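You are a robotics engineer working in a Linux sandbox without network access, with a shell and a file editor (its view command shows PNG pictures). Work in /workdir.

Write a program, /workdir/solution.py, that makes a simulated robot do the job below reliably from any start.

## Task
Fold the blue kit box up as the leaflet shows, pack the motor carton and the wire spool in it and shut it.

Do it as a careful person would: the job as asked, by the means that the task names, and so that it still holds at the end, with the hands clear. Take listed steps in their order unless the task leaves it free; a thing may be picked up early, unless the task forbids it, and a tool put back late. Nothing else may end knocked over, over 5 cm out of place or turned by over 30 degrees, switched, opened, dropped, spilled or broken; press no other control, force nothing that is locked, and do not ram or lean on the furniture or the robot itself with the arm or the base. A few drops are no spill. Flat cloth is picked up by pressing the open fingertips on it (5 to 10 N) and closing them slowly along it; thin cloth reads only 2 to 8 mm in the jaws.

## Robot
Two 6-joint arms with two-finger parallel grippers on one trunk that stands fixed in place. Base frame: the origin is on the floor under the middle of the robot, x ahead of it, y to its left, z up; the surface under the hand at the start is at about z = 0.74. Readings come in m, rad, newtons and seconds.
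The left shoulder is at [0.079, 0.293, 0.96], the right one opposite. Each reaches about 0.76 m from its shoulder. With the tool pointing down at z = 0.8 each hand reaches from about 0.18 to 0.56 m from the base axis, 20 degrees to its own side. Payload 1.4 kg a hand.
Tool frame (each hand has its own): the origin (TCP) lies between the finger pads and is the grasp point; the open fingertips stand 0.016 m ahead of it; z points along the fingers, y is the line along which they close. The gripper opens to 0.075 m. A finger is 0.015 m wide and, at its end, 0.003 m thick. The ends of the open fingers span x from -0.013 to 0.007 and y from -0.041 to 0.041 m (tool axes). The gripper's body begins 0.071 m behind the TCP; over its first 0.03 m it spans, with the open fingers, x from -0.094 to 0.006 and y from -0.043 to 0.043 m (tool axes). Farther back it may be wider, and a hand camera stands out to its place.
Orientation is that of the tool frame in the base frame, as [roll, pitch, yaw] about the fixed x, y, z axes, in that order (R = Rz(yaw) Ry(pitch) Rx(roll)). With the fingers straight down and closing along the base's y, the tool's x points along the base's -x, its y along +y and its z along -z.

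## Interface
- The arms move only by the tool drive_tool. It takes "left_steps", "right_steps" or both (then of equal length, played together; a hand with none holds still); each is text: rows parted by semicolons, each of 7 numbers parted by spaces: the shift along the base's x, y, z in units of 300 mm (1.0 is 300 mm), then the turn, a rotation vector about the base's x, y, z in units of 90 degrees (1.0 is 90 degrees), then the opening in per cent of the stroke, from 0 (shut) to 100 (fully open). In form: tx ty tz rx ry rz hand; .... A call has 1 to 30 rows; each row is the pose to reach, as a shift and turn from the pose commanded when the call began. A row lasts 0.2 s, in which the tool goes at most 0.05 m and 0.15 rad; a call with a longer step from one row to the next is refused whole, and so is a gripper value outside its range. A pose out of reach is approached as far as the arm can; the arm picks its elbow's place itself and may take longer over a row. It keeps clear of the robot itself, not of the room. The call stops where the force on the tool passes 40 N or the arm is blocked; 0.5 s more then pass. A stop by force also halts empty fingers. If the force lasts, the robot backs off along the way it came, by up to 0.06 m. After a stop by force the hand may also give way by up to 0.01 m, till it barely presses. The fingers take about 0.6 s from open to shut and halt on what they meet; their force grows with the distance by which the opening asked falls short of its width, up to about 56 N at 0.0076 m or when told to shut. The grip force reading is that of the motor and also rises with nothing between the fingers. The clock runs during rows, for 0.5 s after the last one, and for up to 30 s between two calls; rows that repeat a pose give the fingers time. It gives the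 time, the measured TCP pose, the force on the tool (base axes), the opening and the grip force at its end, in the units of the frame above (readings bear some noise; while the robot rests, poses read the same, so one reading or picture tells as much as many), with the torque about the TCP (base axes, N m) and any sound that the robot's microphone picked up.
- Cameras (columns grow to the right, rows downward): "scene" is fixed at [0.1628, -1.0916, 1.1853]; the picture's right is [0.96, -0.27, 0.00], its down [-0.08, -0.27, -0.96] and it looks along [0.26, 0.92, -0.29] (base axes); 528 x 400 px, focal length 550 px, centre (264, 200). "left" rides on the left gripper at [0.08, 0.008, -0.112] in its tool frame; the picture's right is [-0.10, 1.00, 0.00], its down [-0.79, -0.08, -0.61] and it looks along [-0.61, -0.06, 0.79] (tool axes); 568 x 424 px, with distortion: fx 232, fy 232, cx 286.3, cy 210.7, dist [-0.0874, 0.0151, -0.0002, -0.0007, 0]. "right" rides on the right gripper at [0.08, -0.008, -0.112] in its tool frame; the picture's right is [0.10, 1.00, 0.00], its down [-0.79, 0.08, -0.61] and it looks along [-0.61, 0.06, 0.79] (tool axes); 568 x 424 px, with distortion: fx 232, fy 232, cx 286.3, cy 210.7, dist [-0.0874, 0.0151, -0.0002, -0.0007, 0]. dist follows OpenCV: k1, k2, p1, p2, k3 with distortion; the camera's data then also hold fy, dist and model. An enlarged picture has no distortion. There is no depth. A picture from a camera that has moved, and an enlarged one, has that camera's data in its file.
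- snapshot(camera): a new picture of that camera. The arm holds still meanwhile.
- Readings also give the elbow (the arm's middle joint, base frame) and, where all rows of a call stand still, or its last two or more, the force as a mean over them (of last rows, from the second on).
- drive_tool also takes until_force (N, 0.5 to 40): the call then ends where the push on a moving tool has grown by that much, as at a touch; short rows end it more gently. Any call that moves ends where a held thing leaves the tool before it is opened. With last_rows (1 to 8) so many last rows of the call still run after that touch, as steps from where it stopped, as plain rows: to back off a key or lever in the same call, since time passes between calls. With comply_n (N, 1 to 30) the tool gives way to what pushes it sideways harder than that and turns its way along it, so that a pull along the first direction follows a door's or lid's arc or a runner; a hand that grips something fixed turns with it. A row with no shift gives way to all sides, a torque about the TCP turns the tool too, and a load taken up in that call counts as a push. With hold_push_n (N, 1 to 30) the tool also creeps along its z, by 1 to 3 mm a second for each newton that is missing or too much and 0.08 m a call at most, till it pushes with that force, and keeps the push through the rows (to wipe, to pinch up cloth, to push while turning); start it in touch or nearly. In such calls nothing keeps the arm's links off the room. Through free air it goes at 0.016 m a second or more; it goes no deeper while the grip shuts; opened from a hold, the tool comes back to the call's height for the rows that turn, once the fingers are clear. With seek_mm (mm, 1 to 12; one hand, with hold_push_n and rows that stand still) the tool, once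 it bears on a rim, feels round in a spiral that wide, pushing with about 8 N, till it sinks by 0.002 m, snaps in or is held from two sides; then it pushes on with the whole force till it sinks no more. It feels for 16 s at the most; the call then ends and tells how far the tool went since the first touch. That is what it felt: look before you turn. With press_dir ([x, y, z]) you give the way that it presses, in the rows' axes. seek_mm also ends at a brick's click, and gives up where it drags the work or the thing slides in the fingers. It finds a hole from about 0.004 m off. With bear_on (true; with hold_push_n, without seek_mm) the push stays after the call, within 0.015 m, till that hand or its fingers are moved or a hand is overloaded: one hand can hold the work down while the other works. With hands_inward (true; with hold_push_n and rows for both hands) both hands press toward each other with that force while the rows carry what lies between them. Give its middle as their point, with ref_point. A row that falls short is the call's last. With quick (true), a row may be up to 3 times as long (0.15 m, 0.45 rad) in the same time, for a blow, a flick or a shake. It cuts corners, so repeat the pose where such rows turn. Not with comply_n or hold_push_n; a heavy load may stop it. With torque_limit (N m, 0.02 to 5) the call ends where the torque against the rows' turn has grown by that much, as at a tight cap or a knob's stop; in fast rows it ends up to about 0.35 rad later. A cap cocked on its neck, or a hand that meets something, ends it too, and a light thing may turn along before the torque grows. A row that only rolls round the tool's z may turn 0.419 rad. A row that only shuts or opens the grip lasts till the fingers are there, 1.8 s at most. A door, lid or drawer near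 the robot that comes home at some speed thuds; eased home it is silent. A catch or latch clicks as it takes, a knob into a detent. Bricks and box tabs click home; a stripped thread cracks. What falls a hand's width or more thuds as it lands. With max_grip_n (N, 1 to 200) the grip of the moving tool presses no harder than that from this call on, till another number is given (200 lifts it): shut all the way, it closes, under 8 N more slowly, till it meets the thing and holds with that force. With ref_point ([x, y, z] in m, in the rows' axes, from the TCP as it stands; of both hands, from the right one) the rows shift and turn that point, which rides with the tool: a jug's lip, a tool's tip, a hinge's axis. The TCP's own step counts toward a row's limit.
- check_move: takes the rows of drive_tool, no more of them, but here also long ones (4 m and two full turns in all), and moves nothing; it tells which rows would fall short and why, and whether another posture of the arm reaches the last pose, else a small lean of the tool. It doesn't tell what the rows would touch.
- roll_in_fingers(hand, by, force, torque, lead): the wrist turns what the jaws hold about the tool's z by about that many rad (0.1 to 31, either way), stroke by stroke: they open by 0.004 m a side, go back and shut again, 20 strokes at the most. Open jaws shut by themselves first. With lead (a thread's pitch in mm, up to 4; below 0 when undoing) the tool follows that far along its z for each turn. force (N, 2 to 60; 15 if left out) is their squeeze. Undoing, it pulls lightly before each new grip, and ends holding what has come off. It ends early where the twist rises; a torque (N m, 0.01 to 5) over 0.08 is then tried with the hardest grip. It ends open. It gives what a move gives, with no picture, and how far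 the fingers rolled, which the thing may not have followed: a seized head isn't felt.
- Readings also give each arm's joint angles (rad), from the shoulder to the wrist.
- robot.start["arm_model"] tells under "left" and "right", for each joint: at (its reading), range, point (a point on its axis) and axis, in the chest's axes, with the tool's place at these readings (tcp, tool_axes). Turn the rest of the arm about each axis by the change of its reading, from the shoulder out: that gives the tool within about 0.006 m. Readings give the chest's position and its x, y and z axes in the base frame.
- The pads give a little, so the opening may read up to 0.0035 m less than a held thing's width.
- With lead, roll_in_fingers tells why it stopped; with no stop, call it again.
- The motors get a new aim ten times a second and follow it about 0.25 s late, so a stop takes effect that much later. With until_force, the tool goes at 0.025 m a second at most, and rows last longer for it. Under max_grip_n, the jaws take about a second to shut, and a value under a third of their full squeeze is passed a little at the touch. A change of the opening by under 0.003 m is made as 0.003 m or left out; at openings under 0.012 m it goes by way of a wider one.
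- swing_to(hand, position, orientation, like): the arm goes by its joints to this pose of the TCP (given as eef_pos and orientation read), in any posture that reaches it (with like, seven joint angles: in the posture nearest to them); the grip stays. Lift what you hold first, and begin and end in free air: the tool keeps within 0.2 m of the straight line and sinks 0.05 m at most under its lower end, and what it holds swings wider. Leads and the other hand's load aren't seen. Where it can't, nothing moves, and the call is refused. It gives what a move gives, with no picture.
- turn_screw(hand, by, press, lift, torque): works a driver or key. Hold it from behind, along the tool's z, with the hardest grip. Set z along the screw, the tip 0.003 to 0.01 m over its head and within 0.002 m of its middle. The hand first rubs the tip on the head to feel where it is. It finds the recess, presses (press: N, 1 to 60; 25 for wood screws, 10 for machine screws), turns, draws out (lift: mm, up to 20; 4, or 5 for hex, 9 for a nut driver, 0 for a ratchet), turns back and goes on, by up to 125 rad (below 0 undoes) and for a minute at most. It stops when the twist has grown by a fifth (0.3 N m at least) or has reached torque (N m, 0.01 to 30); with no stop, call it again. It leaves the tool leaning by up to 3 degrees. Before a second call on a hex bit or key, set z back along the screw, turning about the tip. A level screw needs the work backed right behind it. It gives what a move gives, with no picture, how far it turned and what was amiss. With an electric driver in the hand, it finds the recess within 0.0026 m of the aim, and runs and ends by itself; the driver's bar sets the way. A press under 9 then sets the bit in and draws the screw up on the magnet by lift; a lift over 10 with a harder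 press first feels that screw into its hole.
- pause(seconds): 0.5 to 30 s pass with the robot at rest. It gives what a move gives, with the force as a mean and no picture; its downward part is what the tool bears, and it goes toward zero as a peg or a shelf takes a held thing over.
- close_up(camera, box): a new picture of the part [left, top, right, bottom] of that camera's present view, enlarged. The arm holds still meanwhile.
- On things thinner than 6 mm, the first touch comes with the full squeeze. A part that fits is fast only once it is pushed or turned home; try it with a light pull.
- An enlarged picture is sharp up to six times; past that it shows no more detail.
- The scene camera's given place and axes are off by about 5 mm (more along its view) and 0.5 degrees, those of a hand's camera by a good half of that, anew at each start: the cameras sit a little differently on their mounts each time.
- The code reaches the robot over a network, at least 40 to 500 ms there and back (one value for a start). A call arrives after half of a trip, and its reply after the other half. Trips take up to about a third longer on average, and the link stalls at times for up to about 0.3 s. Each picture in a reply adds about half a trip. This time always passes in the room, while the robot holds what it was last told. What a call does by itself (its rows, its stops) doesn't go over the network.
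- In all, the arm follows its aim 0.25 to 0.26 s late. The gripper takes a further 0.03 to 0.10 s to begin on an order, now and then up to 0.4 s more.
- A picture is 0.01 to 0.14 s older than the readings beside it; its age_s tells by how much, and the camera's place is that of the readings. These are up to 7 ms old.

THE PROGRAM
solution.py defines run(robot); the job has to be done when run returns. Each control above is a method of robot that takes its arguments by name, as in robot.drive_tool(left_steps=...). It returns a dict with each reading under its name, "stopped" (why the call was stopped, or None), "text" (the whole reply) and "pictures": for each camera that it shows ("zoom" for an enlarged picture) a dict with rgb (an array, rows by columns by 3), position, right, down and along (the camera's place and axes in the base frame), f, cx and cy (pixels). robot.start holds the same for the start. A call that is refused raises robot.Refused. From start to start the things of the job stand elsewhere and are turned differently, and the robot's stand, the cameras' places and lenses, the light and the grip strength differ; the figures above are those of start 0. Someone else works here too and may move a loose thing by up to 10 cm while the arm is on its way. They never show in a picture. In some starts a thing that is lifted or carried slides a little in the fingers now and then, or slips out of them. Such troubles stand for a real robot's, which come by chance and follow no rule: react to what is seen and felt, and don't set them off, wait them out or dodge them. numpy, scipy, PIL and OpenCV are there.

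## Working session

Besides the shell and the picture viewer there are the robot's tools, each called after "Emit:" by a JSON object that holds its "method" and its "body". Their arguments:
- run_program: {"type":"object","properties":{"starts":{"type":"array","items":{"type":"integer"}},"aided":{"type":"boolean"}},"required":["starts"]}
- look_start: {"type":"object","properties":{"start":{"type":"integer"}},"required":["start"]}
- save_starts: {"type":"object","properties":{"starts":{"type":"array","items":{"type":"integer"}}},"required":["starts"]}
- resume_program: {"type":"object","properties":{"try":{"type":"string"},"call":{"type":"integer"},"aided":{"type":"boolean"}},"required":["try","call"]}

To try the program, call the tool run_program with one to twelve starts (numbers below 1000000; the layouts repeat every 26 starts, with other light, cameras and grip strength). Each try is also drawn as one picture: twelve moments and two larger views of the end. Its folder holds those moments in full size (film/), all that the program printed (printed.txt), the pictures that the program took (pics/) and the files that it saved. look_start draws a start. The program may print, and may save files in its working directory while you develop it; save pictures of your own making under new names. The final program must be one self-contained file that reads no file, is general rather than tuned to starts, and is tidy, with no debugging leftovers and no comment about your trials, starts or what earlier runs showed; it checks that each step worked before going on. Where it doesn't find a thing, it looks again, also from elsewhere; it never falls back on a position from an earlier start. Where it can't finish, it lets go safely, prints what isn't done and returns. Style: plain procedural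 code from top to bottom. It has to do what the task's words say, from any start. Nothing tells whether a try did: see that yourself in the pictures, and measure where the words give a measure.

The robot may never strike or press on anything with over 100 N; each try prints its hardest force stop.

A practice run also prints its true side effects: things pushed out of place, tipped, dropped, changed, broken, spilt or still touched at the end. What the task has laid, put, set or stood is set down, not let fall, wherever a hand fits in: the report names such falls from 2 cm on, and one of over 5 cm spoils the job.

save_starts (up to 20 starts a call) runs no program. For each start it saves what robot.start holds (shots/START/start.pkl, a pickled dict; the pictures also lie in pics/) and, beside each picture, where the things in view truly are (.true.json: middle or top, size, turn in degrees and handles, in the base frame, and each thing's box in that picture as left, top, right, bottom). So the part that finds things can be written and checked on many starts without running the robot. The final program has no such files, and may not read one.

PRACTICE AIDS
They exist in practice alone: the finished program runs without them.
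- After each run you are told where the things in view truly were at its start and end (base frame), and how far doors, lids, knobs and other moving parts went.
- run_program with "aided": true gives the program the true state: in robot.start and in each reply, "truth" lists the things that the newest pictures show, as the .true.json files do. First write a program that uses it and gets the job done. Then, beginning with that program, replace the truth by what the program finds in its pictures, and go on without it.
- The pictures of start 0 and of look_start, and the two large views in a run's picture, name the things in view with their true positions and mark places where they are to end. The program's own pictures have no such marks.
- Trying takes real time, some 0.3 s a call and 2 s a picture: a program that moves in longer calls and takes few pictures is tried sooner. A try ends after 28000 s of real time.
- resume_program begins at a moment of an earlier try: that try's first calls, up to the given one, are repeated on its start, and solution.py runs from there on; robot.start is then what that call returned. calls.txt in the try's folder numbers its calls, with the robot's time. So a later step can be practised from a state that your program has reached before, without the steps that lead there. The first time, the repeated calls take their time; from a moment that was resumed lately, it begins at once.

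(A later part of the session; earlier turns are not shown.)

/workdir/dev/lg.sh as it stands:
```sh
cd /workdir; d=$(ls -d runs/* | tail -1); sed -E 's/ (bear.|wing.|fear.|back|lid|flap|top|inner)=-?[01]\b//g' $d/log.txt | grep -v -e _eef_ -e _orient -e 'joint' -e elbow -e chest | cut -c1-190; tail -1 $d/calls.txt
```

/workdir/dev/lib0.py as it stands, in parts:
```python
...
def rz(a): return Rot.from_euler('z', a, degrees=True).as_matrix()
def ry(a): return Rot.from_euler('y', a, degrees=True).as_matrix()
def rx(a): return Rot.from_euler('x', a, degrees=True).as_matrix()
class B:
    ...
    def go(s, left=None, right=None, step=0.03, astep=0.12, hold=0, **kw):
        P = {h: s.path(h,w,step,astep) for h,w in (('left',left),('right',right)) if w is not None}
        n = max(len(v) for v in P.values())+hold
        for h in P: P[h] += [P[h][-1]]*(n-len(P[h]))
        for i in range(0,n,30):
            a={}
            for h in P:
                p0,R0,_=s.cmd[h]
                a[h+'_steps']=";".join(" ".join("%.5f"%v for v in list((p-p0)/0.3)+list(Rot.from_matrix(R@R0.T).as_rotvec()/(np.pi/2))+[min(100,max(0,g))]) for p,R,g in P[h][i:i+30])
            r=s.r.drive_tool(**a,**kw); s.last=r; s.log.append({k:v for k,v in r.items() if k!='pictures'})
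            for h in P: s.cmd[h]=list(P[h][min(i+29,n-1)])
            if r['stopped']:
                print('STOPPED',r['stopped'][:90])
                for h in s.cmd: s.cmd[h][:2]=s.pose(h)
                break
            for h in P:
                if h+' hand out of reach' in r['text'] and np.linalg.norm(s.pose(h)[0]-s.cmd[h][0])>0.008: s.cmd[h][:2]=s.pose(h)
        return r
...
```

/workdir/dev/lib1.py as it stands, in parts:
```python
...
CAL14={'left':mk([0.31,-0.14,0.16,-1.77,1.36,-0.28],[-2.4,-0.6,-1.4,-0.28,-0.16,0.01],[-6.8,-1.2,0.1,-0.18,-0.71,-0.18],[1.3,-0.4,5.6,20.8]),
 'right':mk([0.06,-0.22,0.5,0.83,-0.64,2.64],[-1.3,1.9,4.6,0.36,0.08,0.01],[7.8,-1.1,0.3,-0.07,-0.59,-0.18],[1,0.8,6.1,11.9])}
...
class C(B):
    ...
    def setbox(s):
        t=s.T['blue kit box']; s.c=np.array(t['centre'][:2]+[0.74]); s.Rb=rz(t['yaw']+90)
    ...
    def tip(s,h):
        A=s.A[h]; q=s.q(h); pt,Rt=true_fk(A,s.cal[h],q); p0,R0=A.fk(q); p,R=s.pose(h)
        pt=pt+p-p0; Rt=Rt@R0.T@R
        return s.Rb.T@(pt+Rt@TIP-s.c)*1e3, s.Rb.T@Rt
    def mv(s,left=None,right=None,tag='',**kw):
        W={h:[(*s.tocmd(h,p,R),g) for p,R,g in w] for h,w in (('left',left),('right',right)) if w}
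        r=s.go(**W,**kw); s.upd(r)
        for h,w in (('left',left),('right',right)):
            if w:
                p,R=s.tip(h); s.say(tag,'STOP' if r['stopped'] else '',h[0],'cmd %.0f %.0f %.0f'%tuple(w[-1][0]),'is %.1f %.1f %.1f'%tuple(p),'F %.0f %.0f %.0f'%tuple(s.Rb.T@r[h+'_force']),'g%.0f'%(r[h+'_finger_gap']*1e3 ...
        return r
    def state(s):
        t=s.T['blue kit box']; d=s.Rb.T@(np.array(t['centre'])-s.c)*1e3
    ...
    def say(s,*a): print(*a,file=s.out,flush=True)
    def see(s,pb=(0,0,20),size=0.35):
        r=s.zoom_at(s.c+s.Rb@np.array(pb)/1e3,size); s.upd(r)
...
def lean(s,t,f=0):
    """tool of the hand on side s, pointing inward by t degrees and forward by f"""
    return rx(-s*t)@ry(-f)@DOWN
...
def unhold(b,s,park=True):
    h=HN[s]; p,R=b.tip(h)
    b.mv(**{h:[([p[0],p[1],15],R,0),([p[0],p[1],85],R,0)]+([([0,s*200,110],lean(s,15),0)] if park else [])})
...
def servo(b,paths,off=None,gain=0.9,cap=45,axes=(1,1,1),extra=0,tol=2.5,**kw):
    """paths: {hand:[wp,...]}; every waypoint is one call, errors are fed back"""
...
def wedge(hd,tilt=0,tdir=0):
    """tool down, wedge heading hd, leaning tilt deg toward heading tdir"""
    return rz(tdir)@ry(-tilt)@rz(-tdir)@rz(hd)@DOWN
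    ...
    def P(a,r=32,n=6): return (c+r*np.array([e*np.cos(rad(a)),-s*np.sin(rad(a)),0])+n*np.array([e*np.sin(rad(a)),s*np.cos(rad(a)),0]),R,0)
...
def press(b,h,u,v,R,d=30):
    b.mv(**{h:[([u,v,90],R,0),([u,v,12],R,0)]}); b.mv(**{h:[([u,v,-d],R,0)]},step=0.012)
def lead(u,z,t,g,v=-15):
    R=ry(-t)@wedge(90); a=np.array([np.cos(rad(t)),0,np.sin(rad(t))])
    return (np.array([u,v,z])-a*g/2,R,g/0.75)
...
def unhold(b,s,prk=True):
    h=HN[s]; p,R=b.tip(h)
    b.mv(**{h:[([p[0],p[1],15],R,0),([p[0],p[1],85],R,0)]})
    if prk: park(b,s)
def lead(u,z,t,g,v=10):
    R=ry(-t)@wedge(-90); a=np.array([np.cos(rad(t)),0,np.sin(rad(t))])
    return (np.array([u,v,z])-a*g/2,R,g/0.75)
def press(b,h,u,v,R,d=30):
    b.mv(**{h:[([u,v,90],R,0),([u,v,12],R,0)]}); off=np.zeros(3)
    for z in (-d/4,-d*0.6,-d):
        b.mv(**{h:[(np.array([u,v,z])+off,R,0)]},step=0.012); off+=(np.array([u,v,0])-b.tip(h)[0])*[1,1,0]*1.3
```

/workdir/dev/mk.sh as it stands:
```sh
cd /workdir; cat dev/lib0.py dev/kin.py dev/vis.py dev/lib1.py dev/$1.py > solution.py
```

Emit:
{"method": "resume_program", "body": {"try": "039_start14", "call": 150, "aided": true}}

```text
start 14: the program ran to its end; ended at 313 s after 29 calls; force stops 1, the hardest at 41 N; side effects: kit box is still touched; kit box front is still touched; kit box inner is still touched; picture: runs/040_start14/film.png
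truly, at the start (base frame, m): blue kit box middle [0.386, -0.01, 0.741], turned -99.0 degrees; motor carton middle [0.458, 0.267, 0.754], turned 42.0 degrees; blue kit box inside top [0.388, -0.01, 0.743], turned -99.0 degrees; wire spool middle [0.478, -0.206, 0.753], turned -111.0 degrees; blue kit box left front ear middle [0.304, 0.112, 0.741], turned to -0.0 degrees (shut 90.0, open 0.0); blue kit box left side middle [0.403, 0.097, 0.741], turned to 0.0 degrees (shut 90.0, open 0.0); blue kit box left back ear middle [0.499, 0.081, 0.741], turned to 0.0 degrees (shut 90.0, open 0.0); blue kit box front wall middle [0.289, 0.005, 0.741], turned to -0.0 degrees (shut 90.0, open 0.0); blue kit box wall top middle [0.264, 0.009, 0.741], turned to -0.0 degrees (shut 90.0, open 0.0); blue kit box inner wall middle [0.24, 0.013, 0.741], turned to -0.0 degrees (shut 90.0, open 0.0); blue kit box back wall middle [0.483, -0.026, 0.741], turned to -0.0 degrees (shut 90.0, open 0.0); blue kit box left lid wing middle [0.593, 0.056, 0.741], turned to 0.0 degrees (shut 90.0, open 0.0); blue kit box right front ear middle [0.27, -0.101, 0.741], turned to -0.0 degrees (shut 90.0, open 0.0); blue kit box right side middle [0.369, -0.117, 0.741], turned to 0.0 degrees (shut 90.0, open 0.0); blue kit box lid middle [0.575, -0.04, 0.741], turned to 0.0 degrees (shut 90.0, open 0.0); blue kit box right back ear middle [0.465, -0.132, 0.741], turned to 0.0 degrees (shut 90.0, open 0.0)
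truly, at the end (base frame, m): blue kit box middle [0.379, -0.034, 0.741], turned -2.0 degrees; motor carton middle [0.49, 0.382, 0.754], turned 0.0 degrees; blue kit box inside top [0.379, -0.032, 0.743], turned -2.0 degrees; wire spool middle [0.488, -0.361, 0.753], turned -110.0 degrees; blue kit box front wall middle [0.376, -0.11, 0.763], turned to 90.6 degrees (shut 90.0, open 0.0); blue kit box inner wall middle [0.376, -0.104, 0.767], turned to 119.6 degrees (shut 90.0, open 0.0); blue kit box wall top middle [0.376, -0.107, 0.786], turned to 59.8 degrees (shut 90.0, open 0.0); blue kit box left front ear middle [0.316, -0.105, 0.764], turned to 90.0 degrees (shut 90.0, open 0.0); blue kit box back wall middle [0.382, 0.064, 0.741], turned to 0.1 degrees (shut 90.0, open 0.0); blue kit box right front ear middle [0.436, -0.109, 0.764], turned to 90.0 degrees (shut 90.0, open 0.0); blue kit box right side middle [0.466, -0.037, 0.763], turned to 87.7 degrees (shut 90.0, open 0.0); blue kit box left side middle [0.291, -0.03, 0.763], turned to 87.7 degrees (shut 90.0, open 0.0); blue kit box right back ear middle [0.47, 0.06, 0.763], turned to -1.1 degrees (shut 90.0, open 0.0); blue kit box left back ear middle [0.295, 0.067, 0.763], turned to -0.8 degrees (shut 90.0, open 0.0); blue kit box lid middle [0.386, 0.157, 0.742], turned to -0.1 degrees (shut 90.0, open 0.0); blue kit box right lid wing middle [0.484, 0.156, 0.742], turned to 0.8 degrees (shut 90.0, open 0.0)
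truly, parts that move: blue kit box left front ear turns from 90 (shut) to 0 (open) degrees: -0 at the start, -0 to 91.7 on the way, 90 at the end; blue kit box left side turns from 90 (shut) to 0 (open) degrees: 0 at the start, 0 to 87.7 on the way, 87.7 at the end; blue kit box left back ear turns from 90 (shut) to 0 (open) degrees: 0 at the start, -0.8 to 0 on the way, -0.8 at the end; blue kit box front wall turns from 90 (shut) to 0 (open) degrees: -0 at the start, -0 to 90.9 on the way, 90.6 at the end; blue kit box wall top turns from 90 (shut) to 0 (open) degrees: -0 at the start, -0 to 60.3 on the way, 59.8 at the end; blue kit box inner wall turns from 90 (shut) to 0 (open) degrees: -0 at the start, -0 to 122.7 on the way, 119.6 at the end; blue kit box back wall turns from 90 (shut) to 0 (open) degrees: -0 at the start, -0 to 2.8 on the way, 0.1 at the end; blue kit box left lid wing turns from 90 (shut) to 0 (open) degrees: 0 at the start, 0 to 0.7 on the way, 0.7 at the end
STOPPED stopped in row 2 (right hand): the force on the tool passed its limit at 41 N (the reading
```

```bash
cd /workdir; sh dev/lg.sh | grep -v -e '^left' -e '^right' | tail -42
```

```text
relax  r cmd -73 10 11 is -70.9 12.0 11.7 F -1 -1 20 g8 box(0,0,y87,t0) inner=121 front=91 top=58 fearL=90 fearR=90 sideL=87 sideR=87 
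open  r cmd -73 10 11 is -68.0 9.0 1.6 F -3 1 14 g16 box(0,0,y87,t0) inner=120 front=90 top=48 fearL=90 fearR=90 sideL=87 sideR=87 
up  r cmd -73 10 42 is -69.0 10.1 3.8 F -0 -1 -1 g16 box(0,0,y87,t0) inner=120 front=90 top=48 fearL=90 fearR=90 sideL=87 sideR=87 
grip  r cmd -73 10 42 is -69.1 10.0 3.6 F -1 -1 -0 g16 box(0,0,y87,t0) inner=120 front=90 top=48 fearL=90 fearR=90 sideL=87 sideR=87 
down  r cmd -73 10 15 is -68.4 9.7 1.6 F -2 1 12 g16 box(0,0,y87,t0) inner=120 front=90 top=48 fearL=90 fearR=90 sideL=87 sideR=87 
down  r cmd -73 10 -5 is -68.4 9.4 0.2 F -6 3 22 g16 box(0,0,y87,t0) inner=120 front=90 top=48 fearL=90 fearR=90 sideL=87 sideR=87 
down  r cmd -73 10 -25 is -69.5 11.3 -4.1 F -6 2 32 g16 box(0,0,y87,t0) inner=120 front=90 top=48 fearL=90 fearR=90 sideL=87 sideR=87 
down STOP r cmd -73 10 -40 is -71.1 14.7 3.3 F -0 -2 5 g15 box(-2,5,y86,t0) inner=122 front=90 top=49 fearL=90 fearR=90 sideL=87 sideR=87 
position: [0.0001, 0.0, 0.9599]
stops so far: 1, the hardest at 41 N
stopped in row 2 (right hand): the force on the tool passed its limit at 41 N (the readings are from after the stop); the commanded pose is now the measured one
relax  r cmd -73 10 3 is -73.1 14.2 2.8 F -1 1 5 g11 box(-2,5,y86,t0) inner=121 front=91 top=54 fearL=90 fearR=90 sideL=87 sideR=87 
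open  r cmd -73 10 11 is -74.2 12.2 3.3 F -1 1 0 g14 box(-5,4,y87,t0) inner=122 front=90 top=49 fearL=90 fearR=90 sideL=87 sideR=87 
up  r cmd -73 10 42 is -75.8 11.7 23.6 F -0 -1 -4 g14 box(-7,3,y87,t6) inner=121 front=90 top=50 back=3 fearL=90 fearR=90 sideL=87 sideR=87 lid=4 
grip  r cmd -73 10 42 is -80.4 10.5 23.9 F -0 0 0 g9 box(-10,1,y86,t6) inner=121 front=91 top=58 back=3 fearL=90 fearR=90 sideL=88 sideR=87 lid=3 
down  r cmd -73 10 15 is -73.1 4.8 8.1 F 0 1 -0 g9 box(-1,-4,y87,t2) inner=120 front=91 top=60 fearL=90 fearR=90 sideL=88 sideR=88 
down  r cmd -73 10 -5 is -71.0 5.1 2.4 F -2 1 9 g9 box(0,-4,y87,t0) inner=119 front=91 top=60 fearL=90 fearR=90 sideL=88 sideR=88 
down  r cmd -73 10 -25 is -71.0 5.1 1.2 F -4 2 21 g9 box(0,-4,y87,t0) inner=119 front=91 top=60 fearL=90 fearR=90 sideL=88 sideR=88 
down  r cmd -73 10 -40 is -71.1 4.8 0.2 F -5 4 27 g9 box(0,-4,y87,t0) inner=119 front=91 top=60 fearL=90 fearR=90 sideL=88 sideR=88 
es: [0.499, 0.721, 0.0, 1.78, 0.613, 1.59, 0.503]
stops so far: 1, the hardest at 41 N
relax  r cmd -73 10 0 is -71.2 4.6 3.0 F 3 -3 7 g9 box(0,-4,y87,t0) inner=119 front=91 top=60 fearL=90 fearR=90 sideL=88 sideR=88 
open  r cmd -73 10 11 is -71.3 4.4 3.5 F 1 -3 2 g15 box(-2,-4,y87,t0) inner=116 front=90 top=54 fearL=90 fearR=90 sideL=87 sideR=87 
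up  r cmd -73 10 42 is -72.6 8.3 29.6 F -4 3 -1 g15 box(-3,-1,y87,t8) inner=117 front=90 top=54 back=3 fearL=90 fearR=90 sideL=87 sideR=87 lid=5 
grip  r cmd -73 10 42 is -74.8 7.7 30.2 F -1 -1 -1 g9 box(-3,-1,y87,t8) inner=120 front=91 top=59 back=3 fearL=90 fearR=90 sideL=88 sideR=88 lid=5 
down  r cmd -73 10 15 is -66.6 4.4 14.5 F -0 -0 4 g10 box(6,-3,y87,t4) inner=120 front=91 top=60 back=3 fearL=90 fearR=90 sideL=88 sideR=88 
down  r cmd -73 10 -5 is -62.2 3.1 4.9 F -2 0 8 g11 box(11,-4,y88,t1) inner=119 front=91 top=60 fearL=90 fearR=90 sideL=88 sideR=88 
down  r cmd -73 10 -25 is -61.7 2.8 1.7 F -4 4 19 g11 box(12,-4,y88,t0) inner=119 front=91 top=60 fearL=90 fearR=90 sideL=88 sideR=88 
down  r cmd -73 10 -40 is -61.6 3.0 1.1 F -5 4 25 g11 box(12,-4,y88,t0) inner=119 front=91 top=60 fearL=90 fearR=90 sideL=88 sideR=88 
s: [0.565, 0.794, 0.0, 1.646, 0.744, 1.693, 0.569]
stops so far: 1, the hardest at 41 N
relax  r cmd -73 10 1 is -62.0 3.0 3.8 F -0 -2 6 g11 box(12,-4,y88,t0) inner=120 front=91 top=60 fearL=90 fearR=90 sideL=88 sideR=88 
179 313.3 s drive_tool
```

```bash
cd /workdir; python - <<'E'
s=open('dev/lib0.py').read()
s=s.replace("""            if r['stopped']:
""","""            s.keep()
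            if r['stopped']:
""").replace("""        return r
    def show""","""        s.keep()
        return r
    def keep(s):
        s.hist=getattr(s,'hist',{}); s.hist[s.last['time']]={h:list(v) for h,v in s.cmd.items()}; pickle.dump(s.hist,open('cmds.pkl','wb'))
    def show""")
open('dev/lib0.py','w').write(s)
s=open('dev/lib1.py').read()
s+='''
def resume(robot,run=None):
    st=pickle.load(open('/workdir/shots/14/start.pkl','rb')); t=robot.start['time']
    for k in st:
        if k not in robot.start: robot.start[k]=st[k]
    robot.start['pictures']=st['pictures']
    robot.start['truth']=robot.snapshot(camera='scene')['truth']
    b=C(robot,CAL14)
    for h in b.cmd:
        if b.cmd[h][2]<20: b.cmd[h][2]=0
        b.cmd[h][2]=min(100,b.cmd[h][2])
    if run:
        H=pickle.load(open('/workdir/runs/%03d_start14/cmds.pkl'%run,'rb')); b.cmd=H[max(k for k in H if k<=t+0.05)]
    return b
def said(r): return [l for l in r['text'].split('\\n') if ': [' not in l and not l.startswith(('time','left_','right_','truth','stops'))]
'''
open('dev/lib1.py','w').write(s)
E
cat > dev/e31.py <<'E'
def run(robot):
    b=resume(robot); v=55
    b.mv(right=[lead(-130,120,35,40,v),lead(-115,70,35,40,v)])
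    press(b,'left',55,0,rz(-90)@lean(1,25,6))
    for u,z,t,g in ((-94,66,35,40),(-64,60,35,40),(-46,44,35,40),(-46,32,22,35),(-50,20,10,29),(-57,12,2,21)):
        b.mv(right=[lead(u,z,t,g,v)],step=0.012)
    w=lead(-68.7,18,0,9.3,v); P=lambda z,g,t=0: (np.array([-73.4,v,z]),ry(-t)@w[1],g)
    b.mv(right=[P(12,0)],hold=5,max_grip_n=12,tag='grip'); b.mv(right=[P(18,0)]); unhold(b,1,False); b.setbox()
    R=ry(55)@wedge(-90)
    b.mv(left=[([20,-50,90],R,0),([-60,-50,70],R,0),([-76,-50,58],R,0)])
    for z in (45,35,25,15,5):
        r=b.mv(left=[([-76,-50,z],R,0)],step=0.008); b.say(said(r))
    b.see((-60,0,30),0.25)
E
sh dev/mk.sh e31
```

```text
(no output)
```

Emit:
{"method": "resume_program", "body": {"try": "037_start14", "call": 123, "aided": true}}

```text
start 14: the program ran to its end; ended at 279 s after 22 calls; force stops 0; side effects: kit box front is still touched; kit box roll is still touched; kit box inner is still touched; picture: runs/041_start14/film.png
truly, at the start (base frame, m): blue kit box middle [0.386, -0.01, 0.741], turned -99.0 degrees; motor carton middle [0.458, 0.267, 0.754], turned 42.0 degrees; blue kit box inside top [0.388, -0.01, 0.743], turned -99.0 degrees; wire spool middle [0.478, -0.206, 0.753], turned -111.0 degrees; blue kit box left front ear middle [0.304, 0.112, 0.741], turned to -0.0 degrees (shut 90.0, open 0.0); blue kit box left side middle [0.403, 0.097, 0.741], turned to 0.0 degrees (shut 90.0, open 0.0); blue kit box left back ear middle [0.499, 0.081, 0.741], turned to 0.0 degrees (shut 90.0, open 0.0); blue kit box front wall middle [0.289, 0.005, 0.741], turned to -0.0 degrees (shut 90.0, open 0.0); blue kit box wall top middle [0.264, 0.009, 0.741], turned to -0.0 degrees (shut 90.0, open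 0.0); blue kit box inner wall middle [0.24, 0.013, 0.741], turned to -0.0 degrees (shut 90.0, open 0.0); blue kit box back wall middle [0.483, -0.026, 0.741], turned to -0.0 degrees (shut 90.0, open 0.0); blue kit box left lid wing middle [0.593, 0.056, 0.741], turned to 0.0 degrees (shut 90.0, open 0.0); blue kit box right front ear middle [0.27, -0.101, 0.741], turned to -0.0 degrees (shut 90.0, open 0.0); blue kit box right side middle [0.369, -0.117, 0.741], turned to 0.0 degrees (shut 90.0, open 0.0); blue kit box lid middle [0.575, -0.04, 0.741], turned to 0.0 degrees (shut 90.0, open 0.0); blue kit box right back ear middle [0.465, -0.132, 0.741], turned to 0.0 degrees (shut 90.0, open 0.0)
truly, at the end (base frame, m): blue kit box middle [0.376, -0.048, 0.744], turned -5.0 degrees; motor carton middle [0.49, 0.382, 0.754], turned 0.0 degrees; blue kit box inside top [0.376, -0.046, 0.745], turned -5.0 degrees; wire spool middle [0.488, -0.361, 0.753], turned -110.0 degrees; blue kit box left front ear middle [0.308, -0.116, 0.765], turned to 89.6 degrees (shut 90.0, open 0.0); blue kit box right front ear middle [0.431, -0.127, 0.765], turned to 89.6 degrees (shut 90.0, open 0.0); blue kit box wall top middle [0.369, -0.124, 0.788], turned to 14.2 degrees (shut 90.0, open 0.0); blue kit box inner wall middle [0.37, -0.109, 0.776], turned to 123.6 degrees (shut 90.0, open 0.0); blue kit box front wall middle [0.369, -0.125, 0.763], turned to 89.8 degrees (shut 90.0, open 0.0); blue kit box right side middle [0.464, -0.056, 0.765], turned to 84.8 degrees (shut 90.0, open 0.0); blue kit box left side middle [0.288, -0.041, 0.765], turned to 84.8 degrees (shut 90.0, open 0.0); blue kit box right back ear middle [0.473, 0.041, 0.768], turned to -1.1 degrees (shut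 90.0, open 0.0); blue kit box left back ear middle [0.296, 0.057, 0.768], turned to -0.8 degrees (shut 90.0, open 0.0); blue kit box back wall middle [0.384, 0.05, 0.746], turned to -0.9 degrees (shut 90.0, open 0.0); blue kit box lid middle [0.392, 0.143, 0.747], turned to -0.2 degrees (shut 90.0, open 0.0); blue kit box right lid wing middle [0.49, 0.137, 0.747], turned to 0.8 degrees (shut 90.0, open 0.0)
truly, parts that move: blue kit box left front ear turns from 90 (shut) to 0 (open) degrees: -0 at the start, -0 to 91.9 on the way, 89.6 at the end; blue kit box left side turns from 90 (shut) to 0 (open) degrees: 0 at the start, 0 to 84.8 on the way, 84.8 at the end; blue kit box left back ear turns from 90 (shut) to 0 (open) degrees: 0 at the start, -0.8 to 0 on the way, -0.8 at the end; blue kit box front wall turns from 90 (shut) to 0 (open) degrees: -0 at the start, -0 to 90.9 on the way, 89.8 at the end; blue kit box wall top turns from 90 (shut) to 0 (open) degrees: -0 at the start, -0 to 14.4 on the way, 14.2 at the end; blue kit box inner wall turns from 90 (shut) to 0 (open) degrees: -0 at the start, -0 to 123.6 on the way, 123.6 at the end; blue kit box back wall turns from 90 (shut) to 0 (open) degrees: -0 at the start, -0.9 to 0.3 on the way, -0.9 at the end; blue kit box left lid wing turns from 90 (shut) to 0 (open) degrees: 0 at the start, 0 to 0.7 on the way, 0.7 at the end
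STOPPED stopped in row 2 (right hand): the held thing left the tool; the commanded pose is now the
```

```bash
cd /workdir; sh dev/lg.sh | grep -v -e '^left' -e '^right' | tail -42
```

```text
  r cmd -131 55 59 is -132.6 52.7 59.9 F -0 -0 2 g40 box(0,0,y87,t0) inner=62 top=5 fearL=84 front=51 fearR=85 sideL=78 sideR=77 
  l cmd 55 0 12 is 55.0 -2.7 14.7 F -0 -1 1 g0 box(0,0,y87,t0) inner=62 top=5 fearL=84 front=51 fearR=85 sideL=78 sideR=77 
  l cmd 55 0 -8 is 53.4 -4.0 4.0 F 3 2 5 g0 box(-1,-1,y87,t0) inner=62 top=5 fearL=84 front=51 fearR=85 sideL=78 sideR=77 
  l cmd 57 5 -18 is 51.5 -4.4 3.5 F 2 -0 9 g0 box(-4,-2,y87,t0) inner=62 top=5 fearL=84 front=51 fearR=85 sideL=78 sideR=77 
  l cmd 62 11 -30 is 51.4 -4.7 2.7 F 7 -1 19 g0 box(-4,-2,y87,t0) inner=62 top=5 fearL=84 front=51 fearR=85 sideL=78 sideR=77 
  r cmd -110 55 55 is -110.0 53.1 56.1 F -1 0 2 g40 box(-4,-2,y87,t0) inner=67 top=5 fearL=84 front=52 fearR=85 sideL=78 sideR=77 
  r cmd -80 55 49 is -80.3 53.0 51.5 F -1 1 1 g40 box(-4,-2,y87,t0) inner=75 top=7 fearL=85 front=75 fearR=85 sideL=78 sideR=77 
  r cmd -62 55 33 is -63.7 53.3 38.9 F -3 3 4 g40 box(-4,-2,y87,t0) inner=84 top=8 fearL=92 front=91 fearR=92 sideL=78 sideR=77 
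 STOP r cmd -62 55 25 is -64.2 54.1 41.1 F -1 0 1 g35 box(-4,-1,y87,t0) inner=91 top=10 fearL=90 front=89 fearR=90 sideL=78 sideR=78 
  r cmd -64 55 17 is -64.2 53.8 39.1 F -7 2 16 g30 box(-3,-1,y87,t0) inner=98 top=10 fearL=91 front=91 fearR=91 sideL=79 sideR=79 
  r cmd -67 55 12 is -65.7 53.6 37.6 F -4 -2 18 g26 box(-3,-1,y87,t0) inner=107 top=10 fearL=91 front=91 fearR=91 sideL=81 sideR=81 
grip  r cmd -73 55 12 is -67.0 53.6 35.8 F -1 -1 17 g24 box(-3,-1,y87,t0) inner=110 top=13 fearL=91 front=91 fearR=91 sideL=82 sideR=82 
  r cmd -73 55 18 is -67.3 53.7 35.7 F 0 -0 11 g24 box(-3,-1,y87,t0) inner=112 top=13 fearL=91 front=91 fearR=91 sideL=82 sideR=82 
  l cmd 51 -4 85 is 53.2 -3.7 78.8 F 1 1 -1 g0 box(-3,-1,y87,t0) inner=114 top=13 fearL=90 front=90 fearR=90 sideL=83 sideR=83 
  l cmd -76 -50 58 is -76.0 -51.3 57.7 F 1 3 -1 g0 box(0,0,y87,t0) inner=118 top=13 fearL=90 front=90 fearR=90 sideL=83 sideR=83 
  l cmd -76 -50 45 is -74.9 -52.7 51.8 F 4 7 4 g0 box(0,0,y87,t0) inner=119 top=13 fearL=90 front=90 fearR=90 sideL=84 sideR=84 
[]
  l cmd -76 -50 35 is -76.8 -51.6 51.1 F 4 4 6 g0 box(0,-1,y86,t0) inner=120 top=13 fearL=90 front=90 fearR=90 sideL=84 sideR=84 
[]
  l cmd -76 -50 25 is -77.6 -52.0 50.5 F 5 3 5 g0 box(-1,-1,y86,t1) inner=122 top=13 fearL=90 front=90 fearR=90 sideL=84 sideR=84 
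[]
  l cmd -76 -50 15 is -79.4 -52.4 49.8 F 6 4 8 g0 box(-1,-2,y86,t1) inner=123 top=14 fearL=90 front=90 fearR=90 sideL=84 sideR=84 
[]
  l cmd -76 -50 5 is -81.4 -52.4 49.6 F 7 3 10 g0 box(-2,-3,y85,t2) inner=123 top=14 fearL=90 front=90 fearR=90 sideL=85 sideR=85 
[]
145 279.1 s close_up
```

```bash
cd /workdir; cat > dev/e32.py <<'E'
def run(robot):
    b=resume(robot,41); v=55
    w=lead(-68.7,18,0,9.3,v); P=lambda z,g,t=0: (np.array([-73.4,v,z]),ry(-t)@w[1],g)
    R=ry(55)@wedge(-90)
    b.mv(left=[([-76,-50,62],R,0)])
    b.mv(right=[P(5,0)],hold=5,max_grip_n=200,tag='grip'); b.mv(right=[P(20,0)],hold=4,max_grip_n=8)
    for z in (45,35,25,15,5,-10,-25,-40):
        r=b.mv(left=[([-72,-50,z],R,0)],step=0.008); b.say(said(r))
        if r['stopped']: break
    b.see((-60,0,30),0.25)
    b.mv(right=[P(20,0)],hold=4,max_grip_n=200,tag='hard'); b.say(said(r))
    b.mv(right=[P(20,20)],hold=4,tag='open'); b.say(said(r))
E
sh dev/mk.sh e32
```

```text
(no output)
```

Emit:
{"method": "resume_program", "body": {"try": "041_start14", "call": 145, "aided": true}}

```text
start 14: the program ran to its end; ended at 299 s after 15 calls; force stops 0; side effects: kit box front is still touched; kit box inner is still touched; kit box right side is still touched; picture: runs/042_start14/film.png
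truly, at the start (base frame, m): blue kit box middle [0.386, -0.01, 0.741], turned -99.0 degrees; motor carton middle [0.458, 0.267, 0.754], turned 42.0 degrees; blue kit box inside top [0.388, -0.01, 0.743], turned -99.0 degrees; wire spool middle [0.478, -0.206, 0.753], turned -111.0 degrees; blue kit box left front ear middle [0.304, 0.112, 0.741], turned to -0.0 degrees (shut 90.0, open 0.0); blue kit box left side middle [0.403, 0.097, 0.741], turned to 0.0 degrees (shut 90.0, open 0.0); blue kit box left back ear middle [0.499, 0.081, 0.741], turned to 0.0 degrees (shut 90.0, open 0.0); blue kit box front wall middle [0.289, 0.005, 0.741], turned to -0.0 degrees (shut 90.0, open 0.0); blue kit box wall top middle [0.264, 0.009, 0.741], turned to -0.0 degrees (shut 90.0, open 0.0); blue kit box inner wall middle [0.24, 0.013, 0.741], turned to -0.0 degrees (shut 90.0, open 0.0); blue kit box back wall middle [0.483, -0.026, 0.741], turned to -0.0 degrees (shut 90.0, open 0.0); blue kit box left lid wing middle [0.593, 0.056, 0.741], turned to 0.0 degrees (shut 90.0, open 0.0); blue kit box right front ear middle [0.27, -0.101, 0.741], turned to -0.0 degrees (shut 90.0, open 0.0); blue kit box right side middle [0.369, -0.117, 0.741], turned to 0.0 degrees (shut 90.0, open 0.0); blue kit box lid middle [0.575, -0.04, 0.741], turned to 0.0 degrees (shut 90.0, open 0.0); blue kit box right back ear middle [0.465, -0.132, 0.741], turned to 0.0 degrees (shut 90.0, open 0.0)
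truly, at the end (base frame, m): blue kit box middle [0.391, -0.063, 0.741], turned -11.0 degrees; motor carton middle [0.49, 0.382, 0.754], turned 0.0 degrees; blue kit box inside top [0.391, -0.061, 0.743], turned -11.0 degrees; wire spool middle [0.488, -0.361, 0.753], turned -110.0 degrees; blue kit box left front ear middle [0.318, -0.123, 0.764], turned to 90.0 degrees (shut 90.0, open 0.0); blue kit box right front ear middle [0.437, -0.146, 0.764], turned to 90.0 degrees (shut 90.0, open 0.0); blue kit box wall top middle [0.377, -0.135, 0.787], turned to 45.1 degrees (shut 90.0, open 0.0); blue kit box inner wall middle [0.378, -0.128, 0.769], turned to 121.4 degrees (shut 90.0, open 0.0); blue kit box front wall middle [0.377, -0.138, 0.763], turned to 90.6 degrees (shut 90.0, open 0.0); blue kit box right side middle [0.477, -0.079, 0.763], turned to 86.9 degrees (shut 90.0, open 0.0); blue kit box left side middle [0.305, -0.046, 0.763], turned to 87.0 degrees (shut 90.0, open 0.0); blue kit box right back ear middle [0.496, 0.017, 0.763], turned to -1.1 degrees (shut 90.0, open 0.0); blue kit box back wall middle [0.409, 0.034, 0.741], turned to 0.0 degrees (shut 90.0, open 0.0); blue kit box left back ear middle [0.323, 0.05, 0.763], turned to -0.8 degrees (shut 90.0, open 0.0); blue kit box lid middle [0.427, 0.125, 0.742], turned to -0.0 degrees (shut 90.0, open 0.0); blue kit box right lid wing middle [0.524, 0.109, 0.742], turned to 0.8 degrees (shut 90.0, open 0.0)
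truly, parts that move: blue kit box left front ear turns from 90 (shut) to 0 (open) degrees: -0 at the start, -0 to 91.9 on the way, 90 at the end; blue kit box left side turns from 90 (shut) to 0 (open) degrees: 0 at the start, 0 to 87.3 on the way, 87 at the end; blue kit box left back ear turns from 90 (shut) to 0 (open) degrees: 0 at the start, -0.8 to 0 on the way, -0.8 at the end; blue kit box front wall turns from 90 (shut) to 0 (open) degrees: -0 at the start, -0 to 90.9 on the way, 90.6 at the end; blue kit box wall top turns from 90 (shut) to 0 (open) degrees: -0 at the start, -0 to 53.7 on the way, 45.1 at the end; blue kit box inner wall turns from 90 (shut) to 0 (open) degrees: -0 at the start, -0 to 126.2 on the way, 121.4 at the end; blue kit box back wall turns from 90 (shut) to 0 (open) degrees: -0 at the start, -0.9 to 0.3 on the way, 0 at the end; blue kit box left lid wing turns from 90 (shut) to 0 (open) degrees: 0 at the start, 0 to 0.7 on the way, 0.7 at the end
```

```bash
cd /workdir; sh dev/lg.sh | grep -v -e '^left' -e '^right' -e '^\[\]' | tail -42
```

```text
  l cmd -76 -50 62 is -71.6 -47.8 48.8 F 0 0 -1 g0 box(0,0,y85,t0) fearL=90 fearR=90 top=13 inner=126 front=90 sideR=85 sideL=85 
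grip  r cmd -73 55 5 is -70.0 54.4 31.3 F -4 1 17 g13 box(0,0,y85,t0) fearL=90 fearR=90 top=31 inner=126 front=91 sideR=86 sideL=86 
  r cmd -73 55 20 is -69.9 54.3 32.1 F 1 -1 10 g13 box(0,0,y85,t0) fearL=90 fearR=90 top=34 inner=124 front=90 sideR=86 sideL=86 
  l cmd -72 -50 45 is -70.2 -50.7 47.5 F 1 1 2 g0 box(0,0,y85,t0) fearL=90 fearR=90 top=34 inner=124 front=90 sideR=86 sideL=86 
  l cmd -72 -50 35 is -71.7 -50.5 46.7 F 2 3 4 g0 box(0,0,y85,t0) fearL=90 fearR=90 top=34 inner=124 front=90 sideR=87 sideL=87 
  l cmd -72 -50 25 is -67.3 -53.0 32.2 F 4 3 3 g0 box(-1,-1,y84,t0) fearL=90 fearR=90 top=35 inner=125 front=90 sideR=87 sideL=87 
  l cmd -72 -50 15 is -70.1 -54.4 32.6 F 3 0 4 g0 box(-2,-2,y83,t0) fearL=90 fearR=90 top=36 inner=124 front=90 sideR=87 sideL=87 
  l cmd -72 -50 5 is -72.0 -54.9 31.8 F 5 4 9 g0 box(-4,-3,y83,t0) fearL=90 fearR=90 top=37 inner=124 front=90 sideR=87 sideL=87 
  l cmd -72 -50 -10 is -75.8 -56.9 32.3 F 6 5 10 g0 box(-5,-7,y81,t0) fearL=90 fearR=90 top=38 inner=124 front=90 sideR=87 sideL=87 
  l cmd -72 -50 -25 is -80.0 -59.2 32.3 F 8 5 13 g0 box(-7,-10,y80,t0) fearL=90 fearR=90 top=40 inner=124 front=90 sideR=87 sideL=87 
  l cmd -72 -50 -40 is -84.5 -62.1 32.3 F 10 6 16 g0 box(-10,-15,y78,t0) fearL=90 fearR=90 top=42 inner=124 front=90 sideR=87 sideL=87 
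hard  r cmd -73 55 20 is -76.5 47.0 29.6 F -3 -0 5 g8 box(-12,-15,y79,t0) fearL=90 fearR=90 top=54 inner=124 front=91 sideR=87 sideL=87 
open  r cmd -73 55 20 is -77.2 46.9 28.1 F -2 -2 7 g14 box(-14,-16,y79,t0) fearL=90 fearR=90 top=45 inner=121 front=91 sideR=87 sideL=87 
160 298.5 s drive_tool
```

```bash
cd /workdir; cat > dev/e33.py <<'E'
def run(robot):
    b=resume(robot); v=-35
    b.mv(right=[lead(-130,120,35,40,v),lead(-115,70,35,40,v)])
    press(b,'left',55,0,rz(-90)@lean(1,25,6))
    for u,z,t,g in ((-94,66,35,40),(-64,60,35,40),(-46,44,35,40),(-46,32,22,35),(-50,15,10,29),(-57,0,2,21)):
        b.mv(right=[lead(u,z,t,g,v)],step=0.012)
    w=lead(-68.7,18,0,9.3,v); P=lambda z,g,t=0: (np.array([-75.4,v,z]),ry(-t)@w[1],g)
    b.mv(right=[P(-10,0)],hold=5,tag='grip'); z=b.tip('right')[0][2]; b.mv(right=[P(z-5,0)],hold=4,max_grip_n=15); unhold(b,1,False); b.setbox()
    R=rx(-35)@wedge(0)
    b.mv(left=[([0,70,90],R,0),([-73,70,70],R,0)],max_grip_n=200); off=servo(b,{'left':[([-73,70,56],R,0)]},extra=2,tol=1)['left']
    for z in (45,35,25,15,5,-10,-25):
        r=b.mv(left=[(np.array([-73,70,z])+off,R,0)],step=0.008); b.say(said(r)); off+=(np.array([-73,70,z])-b.tip('left')[0])*[1,1,0]
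        if r['stopped']: break
    b.see((-60,0,30),0.25)
    r=b.mv(right=[P(20,30)],hold=4,tag='open'); b.say(said(r))
    r=b.mv(left=[([-73,70,90],R,0)]); b.see((-60,0,30),0.25)
E
sh dev/mk.sh e33
```

```text
(no output)
```

Emit:
{"method": "resume_program", "body": {"try": "037_start14", "call": 123, "aided": true}}

```text
start 14: the program crashed; ended at 281 s after 23 calls; force stops 0; side effects: kit box front is still touched; kit box inner is still touched; picture: runs/043_start14/film.png
truly, at the start (base frame, m): blue kit box middle [0.386, -0.01, 0.741], turned -99.0 degrees; motor carton middle [0.458, 0.267, 0.754], turned 42.0 degrees; blue kit box inside top [0.388, -0.01, 0.743], turned -99.0 degrees; wire spool middle [0.478, -0.206, 0.753], turned -111.0 degrees; blue kit box left front ear middle [0.304, 0.112, 0.741], turned to -0.0 degrees (shut 90.0, open 0.0); blue kit box left side middle [0.403, 0.097, 0.741], turned to 0.0 degrees (shut 90.0, open 0.0); blue kit box left back ear middle [0.499, 0.081, 0.741], turned to 0.0 degrees (shut 90.0, open 0.0); blue kit box front wall middle [0.289, 0.005, 0.741], turned to -0.0 degrees (shut 90.0, open 0.0); blue kit box wall top middle [0.264, 0.009, 0.741], turned to -0.0 degrees (shut 90.0, open 0.0); blue kit box inner wall middle [0.24, 0.013, 0.741], turned to -0.0 degrees (shut 90.0, open 0.0); blue kit box back wall middle [0.483, -0.026, 0.741], turned to -0.0 degrees (shut 90.0, open 0.0); blue kit box left lid wing middle [0.593, 0.056, 0.741], turned to 0.0 degrees (shut 90.0, open 0.0); blue kit box right front ear middle [0.27, -0.101, 0.741], turned to -0.0 degrees (shut 90.0, open 0.0); blue kit box right side middle [0.369, -0.117, 0.741], turned to 0.0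 degrees (shut 90.0, open 0.0); blue kit box lid middle [0.575, -0.04, 0.741], turned to 0.0 degrees (shut 90.0, open 0.0); blue kit box right back ear middle [0.465, -0.132, 0.741], turned to 0.0 degrees (shut 90.0, open 0.0)
truly, at the end (base frame, m): blue kit box middle [0.374, -0.047, 0.741], turned -3.0 degrees; motor carton middle [0.49, 0.382, 0.754], turned 0.0 degrees; blue kit box inside top [0.374, -0.045, 0.743], turned -3.0 degrees; wire spool middle [0.488, -0.361, 0.753], turned -110.0 degrees; blue kit box wall top middle [0.37, -0.122, 0.788], turned to 10.6 degrees (shut 90.0, open 0.0); blue kit box right front ear middle [0.431, -0.123, 0.765], turned to 89.9 degrees (shut 90.0, open 0.0); blue kit box inner wall middle [0.37, -0.107, 0.775], turned to 127.4 degrees (shut 90.0, open 0.0); blue kit box front wall middle [0.37, -0.123, 0.763], turned to 90.4 degrees (shut 90.0, open 0.0); blue kit box left side middle [0.285, -0.042, 0.763], turned to 85.1 degrees (shut 90.0, open 0.0); blue kit box right side middle [0.462, -0.051, 0.763], turned to 85.1 degrees (shut 90.0, open 0.0); blue kit box left front ear middle [0.309, -0.116, 0.765], turned to 89.9 degrees (shut 90.0, open 0.0); blue kit box left back ear middle [0.29, 0.056, 0.763], turned to -0.8 degrees (shut 90.0, open 0.0); blue kit box back wall middle [0.379, 0.052, 0.742], turned to 0.3 degrees (shut 90.0, open 0.0); blue kit box right back ear middle [0.468, 0.046, 0.763], turned to -1.1 degrees (shut 90.0, open 0.0); blue kit box left lid wing middle [0.286, 0.152, 0.742], turned to 0.7 degrees (shut 90.0, open 0.0); blue kit box lid middle [0.384, 0.144, 0.742], turned to -0.4 degrees (shut 90.0, open 0.0)
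truly, parts that move: blue kit box left front ear turns from 90 (shut) to 0 (open) degrees: -0 at the start, -0 to 91.9 on the way, 89.9 at the end; blue kit box left side turns from 90 (shut) to 0 (open) degrees: 0 at the start, 0 to 85.1 on the way, 85.1 at the end; blue kit box left back ear turns from 90 (shut) to 0 (open) degrees: 0 at the start, -0.8 to 0 on the way, -0.8 at the end; blue kit box front wall turns from 90 (shut) to 0 (open) degrees: -0 at the start, -0 to 90.9 on the way, 90.4 at the end; blue kit box wall top turns from 90 (shut) to 0 (open) degrees: -0 at the start, -0 to 10.6 on the way, 10.6 at the end; blue kit box inner wall turns from 90 (shut) to 0 (open) degrees: -0 at the start, -0 to 127.4 on the way, 127.4 at the end; blue kit box back wall turns from 90 (shut) to 0 (open) degrees: -0 at the start, -0 to 0.4 on the way, 0.3 at the end; blue kit box left lid wing turns from 90 (shut) to 0 (open) degrees: 0 at the start, 0 to 0.7 on the way, 0.7 at the end
Traceback (most recent call last):
  File "solution.py", line 518, in run
    r=b.mv(left=[(np.array([-73,70,z])+off,R,0)],step=0.008); b.say(said(r)); off+=(np.array([-73,70,z])-b.tip('left')[0])*[1,1,0]
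  File "solution.py", line 287, in mv
    r=s.go(**W,**kw); s.upd(r)
  File "solution.py", line 33, in go
    r=s.r.drive_tool(**a,**kw); s.last=r; s.log.append({k:v for k,v in r.items() if k!='pictures'})
Refused: row 1 steps farther than a row can; nothing moved
```

```bash
cd /workdir; sh dev/lg.sh | grep -v -e '^left' -e '^right' -e '^\[\]' | tail -26
```

```text
  r cmd -131 -35 59 is -131.8 -37.1 60.2 F -0 -0 1 g40 box(0,0,y87,t0) inner=62 top=5 fearL=84 front=51 fearR=85 sideL=78 sideR=77 
  l cmd 55 0 12 is 54.6 -3.3 14.8 F -0 -1 1 g0 box(0,0,y87,t0) inner=62 top=5 fearL=84 front=51 fearR=85 sideL=78 sideR=77 
  l cmd 55 0 -8 is 53.3 -4.6 4.0 F 2 2 5 g0 box(-1,-1,y87,t0) inner=62 top=5 fearL=84 front=51 fearR=85 sideL=78 sideR=77 
  l cmd 57 6 -18 is 51.9 -5.1 3.5 F 2 -3 10 g0 box(-3,-1,y87,t0) inner=62 top=5 fearL=84 front=51 fearR=85 sideL=78 sideR=77 
  l cmd 61 13 -30 is 51.2 -4.9 2.7 F 5 -1 14 g0 box(-4,-2,y87,t0) inner=62 top=5 fearL=84 front=51 fearR=85 sideL=78 sideR=77 
  r cmd -110 -35 55 is -110.2 -36.6 57.5 F -0 -3 0 g40 box(-4,-2,y87,t0) inner=65 top=5 fearL=84 front=53 fearR=85 sideL=78 sideR=77 
  r cmd -80 -35 49 is -80.9 -36.5 52.8 F -1 -0 1 g40 box(-4,-2,y87,t0) inner=73 top=7 fearL=85 front=75 fearR=85 sideL=78 sideR=77 
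  r cmd -62 -35 33 is -63.6 -36.2 40.0 F -3 2 3 g40 box(-5,-2,y87,t0) inner=83 top=8 fearL=91 front=90 fearR=91 sideL=78 sideR=77 
  r cmd -62 -35 25 is -63.5 -36.7 40.1 F -3 0 6 g35 box(-5,-2,y87,t0) inner=89 top=9 fearL=92 front=91 fearR=92 sideL=78 sideR=78 
  r cmd -64 -35 12 is -64.6 -37.3 39.4 F -3 -2 11 g31 box(-5,-2,y87,t0) inner=98 top=8 fearL=91 front=91 fearR=91 sideL=79 sideR=79 
  r cmd -67 -35 -0 is -66.0 -37.3 37.7 F -4 -1 17 g27 box(-5,-2,y87,t0) inner=106 top=6 fearL=90 front=91 fearR=90 sideL=80 sideR=80 
grip  r cmd -75 -35 -10 is -70.1 -37.2 36.5 F -4 0 20 g21 box(-5,-2,y87,t0) inner=114 top=8 fearL=90 front=90 fearR=90 sideL=82 sideR=82 
  r cmd -75 -35 31 is -71.3 -37.2 38.7 F -1 -1 4 g20 box(-5,-2,y87,t0) inner=117 top=10 fearL=90 front=90 fearR=90 sideL=83 sideR=83 
  l cmd 51 -5 85 is 52.0 -3.5 81.8 F 1 0 -0 g0 box(-5,-2,y87,t0) inner=119 top=10 fearL=90 front=90 fearR=90 sideL=83 sideR=83 
REACH left [0, 70, 90] 0.093 [1.08 0.32 2.18 0.3  2.05 2.06]
REACH left [-73, 70, 70] 0.113 [1.17 0.57 1.89 0.4  2.08 2.06]
REACH left [-73.  70.  56.] 0.113 [1.17 0.6  1.9  0.35 2.08 2.06]
REACH left [-113.9669   78.034    39.2021] 0.126 [1.23 0.74 1.72 0.42 2.09 2.06]
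REACH left [-113.7517   78.5115   38.9162] 0.126 [1.23 0.74 1.73 0.42 2.09 2.06]
REACH left [-113.7439   79.0106   28.1552] 0.126 [1.23 0.76 1.73 0.39 2.09 2.06]
REACH left [-195.9499   98.1522   18.1552] 0.148 [1.32 1.02 1.26 0.66 2.11 2.06]
REACH left [-276.1028  116.543     8.1552] 0.164 [1.39 1.53 0.25 1.18 2.13 2.06]
145 280.8 s drive_tool
```

```bash
cd /workdir; cat > dev/e34.py <<'E'
def run(robot):
    b=resume(robot); v=-35
    b.mv(right=[lead(-130,120,46,54,v),lead(-112,72,46,54,v)])
    press(b,'left',55,0,rz(-90)@lean(1,25,6)); b.setbox()
    for u,z,t,g in ((-88,68,46,54),(-60,62,46,54),(-41,49,46,54),(-42.5,35,37,44),(-47.5,22,27,34),(-55,11,17,24),(-61.5,5,7,14)):
        b.mv(right=[lead(u,z,t,g,v)],step=0.012)
    w=lead(-68.7,18,0,9.3,v); P=lambda z,g,t=0: (np.array([-74.4,v,z]),ry(-t)@w[1],g)
    b.mv(right=[P(0,0)],hold=5,tag='grip'); z=b.tip('right')[0][2]; b.mv(right=[P(z-5,0)],hold=4,max_grip_n=15); unhold(b,1,False); b.setbox()
    R=rx(-30)@wedge(180)
    b.mv(left=[([0,65,90],R,0),([-73,65,70],R,0)]); off=servo(b,{'left':[([-73,65,56],R,0)]},extra=2,tol=1,cap=10)['left']
    for z in (45,35,25,15,5,-10,-25):
        r=b.mv(left=[(np.array([-73,65,z])+off,R,0)],step=0.008); b.say(said(r)); off+=np.clip((np.array([-73,65,z])-b.tip('left')[0])*[1,1,0],-5,5)
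        if r['stopped']: break
    b.see((-60,0,30),0.25)
    r=b.mv(right=[P(15,30)],hold=4,tag='open'); b.say(said(r))
    r=b.mv(left=[([-73,70,90],R,0)]); b.see((-60,0,30),0.25)
E
sh dev/mk.sh e34
```

```text
(no output)
```

Emit:
{"method": "resume_program", "body": {"try": "037_start14", "call": 123, "aided": true}}

```text
start 14: the program ran to its end; ended at 292 s after 31 calls; force stops 0; side effects: kit box front is still touched; kit box inner is still touched; picture: runs/044_start14/film.png
truly, at the start (base frame, m): blue kit box middle [0.386, -0.01, 0.741], turned -99.0 degrees; motor carton middle [0.458, 0.267, 0.754], turned 42.0 degrees; blue kit box inside top [0.388, -0.01, 0.743], turned -99.0 degrees; wire spool middle [0.478, -0.206, 0.753], turned -111.0 degrees; blue kit box left front ear middle [0.304, 0.112, 0.741], turned to -0.0 degrees (shut 90.0, open 0.0); blue kit box left side middle [0.403, 0.097, 0.741], turned to 0.0 degrees (shut 90.0, open 0.0); blue kit box left back ear middle [0.499, 0.081, 0.741], turned to 0.0 degrees (shut 90.0, open 0.0); blue kit box front wall middle [0.289, 0.005, 0.741], turned to -0.0 degrees (shut 90.0, open 0.0); blue kit box wall top middle [0.264, 0.009, 0.741], turned to -0.0 degrees (shut 90.0, open 0.0); blue kit box inner wall middle [0.24, 0.013, 0.741], turned to -0.0 degrees (shut 90.0, open 0.0); blue kit box back wall middle [0.483, -0.026, 0.741], turned to -0.0 degrees (shut 90.0, open 0.0); blue kit box left lid wing middle [0.593, 0.056, 0.741], turned to 0.0 degrees (shut 90.0, open 0.0); blue kit box right front ear middle [0.27, -0.101, 0.741], turned to -0.0 degrees (shut 90.0, open 0.0); blue kit box right side middle [0.369, -0.117, 0.741], turned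 to 0.0 degrees (shut 90.0, open 0.0); blue kit box lid middle [0.575, -0.04, 0.741], turned to 0.0 degrees (shut 90.0, open 0.0); blue kit box right back ear middle [0.465, -0.132, 0.741], turned to 0.0 degrees (shut 90.0, open 0.0)
truly, at the end (base frame, m): blue kit box middle [0.369, -0.062, 0.741], turned 7.0 degrees; motor carton middle [0.49, 0.382, 0.754], turned 0.0 degrees; blue kit box inside top [0.369, -0.06, 0.743], turned 7.0 degrees; wire spool middle [0.488, -0.361, 0.753], turned -110.0 degrees; blue kit box wall top middle [0.379, -0.136, 0.788], turned to 18.3 degrees (shut 90.0, open 0.0); blue kit box right front ear middle [0.439, -0.127, 0.765], turned to 89.9 degrees (shut 90.0, open 0.0); blue kit box inner wall middle [0.377, -0.124, 0.773], turned to 127.5 degrees (shut 90.0, open 0.0); blue kit box front wall middle [0.379, -0.138, 0.763], turned to 90.5 degrees (shut 90.0, open 0.0); blue kit box left side middle [0.282, -0.073, 0.763], turned to 85.9 degrees (shut 90.0, open 0.0); blue kit box left front ear middle [0.318, -0.142, 0.765], turned to 89.9 degrees (shut 90.0, open 0.0); blue kit box right side middle [0.457, -0.051, 0.763], turned to 85.9 degrees (shut 90.0, open 0.0); blue kit box left back ear middle [0.269, 0.024, 0.763], turned to -0.8 degrees (shut 90.0, open 0.0); blue kit box back wall middle [0.357, 0.035, 0.742], turned to 0.0 degrees (shut 90.0, open 0.0); blue kit box right back ear middle [0.444, 0.046, 0.763], turned to -1.1 degrees (shut 90.0, open 0.0); blue kit box left lid wing middle [0.247, 0.118, 0.742], turned to 0.7 degrees (shut 90.0, open 0.0); blue kit box lid middle [0.345, 0.128, 0.742], turned to -0.0 degrees (shut 90.0, open 0.0)
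truly, parts that move: blue kit box left front ear turns from 90 (shut) to 0 (open) degrees: -0 at the start, -0 to 91 on the way, 89.9 at the end; blue kit box left side turns from 90 (shut) to 0 (open) degrees: 0 at the start, 0 to 86.3 on the way, 85.9 at the end; blue kit box left back ear turns from 90 (shut) to 0 (open) degrees: 0 at the start, -0.8 to 0 on the way, -0.8 at the end; blue kit box front wall turns from 90 (shut) to 0 (open) degrees: -0 at the start, -0 to 90.7 on the way, 90.5 at the end; blue kit box wall top turns from 90 (shut) to 0 (open) degrees: -0 at the start, -0 to 19.5 on the way, 18.3 at the end; blue kit box inner wall turns from 90 (shut) to 0 (open) degrees: -0 at the start, -0 to 128.7 on the way, 127.5 at the end; blue kit box back wall turns from 90 (shut) to 0 (open) degrees: -0 at the start, -0.7 to 0.4 on the way, 0 at the end; blue kit box left lid wing turns from 90 (shut) to 0 (open) degrees: 0 at the start, 0 to 0.7 on the way, 0.7 at the end
STOPPED stopped in row 2 (right hand): the held thing left the tool; the commanded pose is now the
STOPPED stopped in row 2 (right hand): the held thing left the tool; the commanded pose is now the
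```

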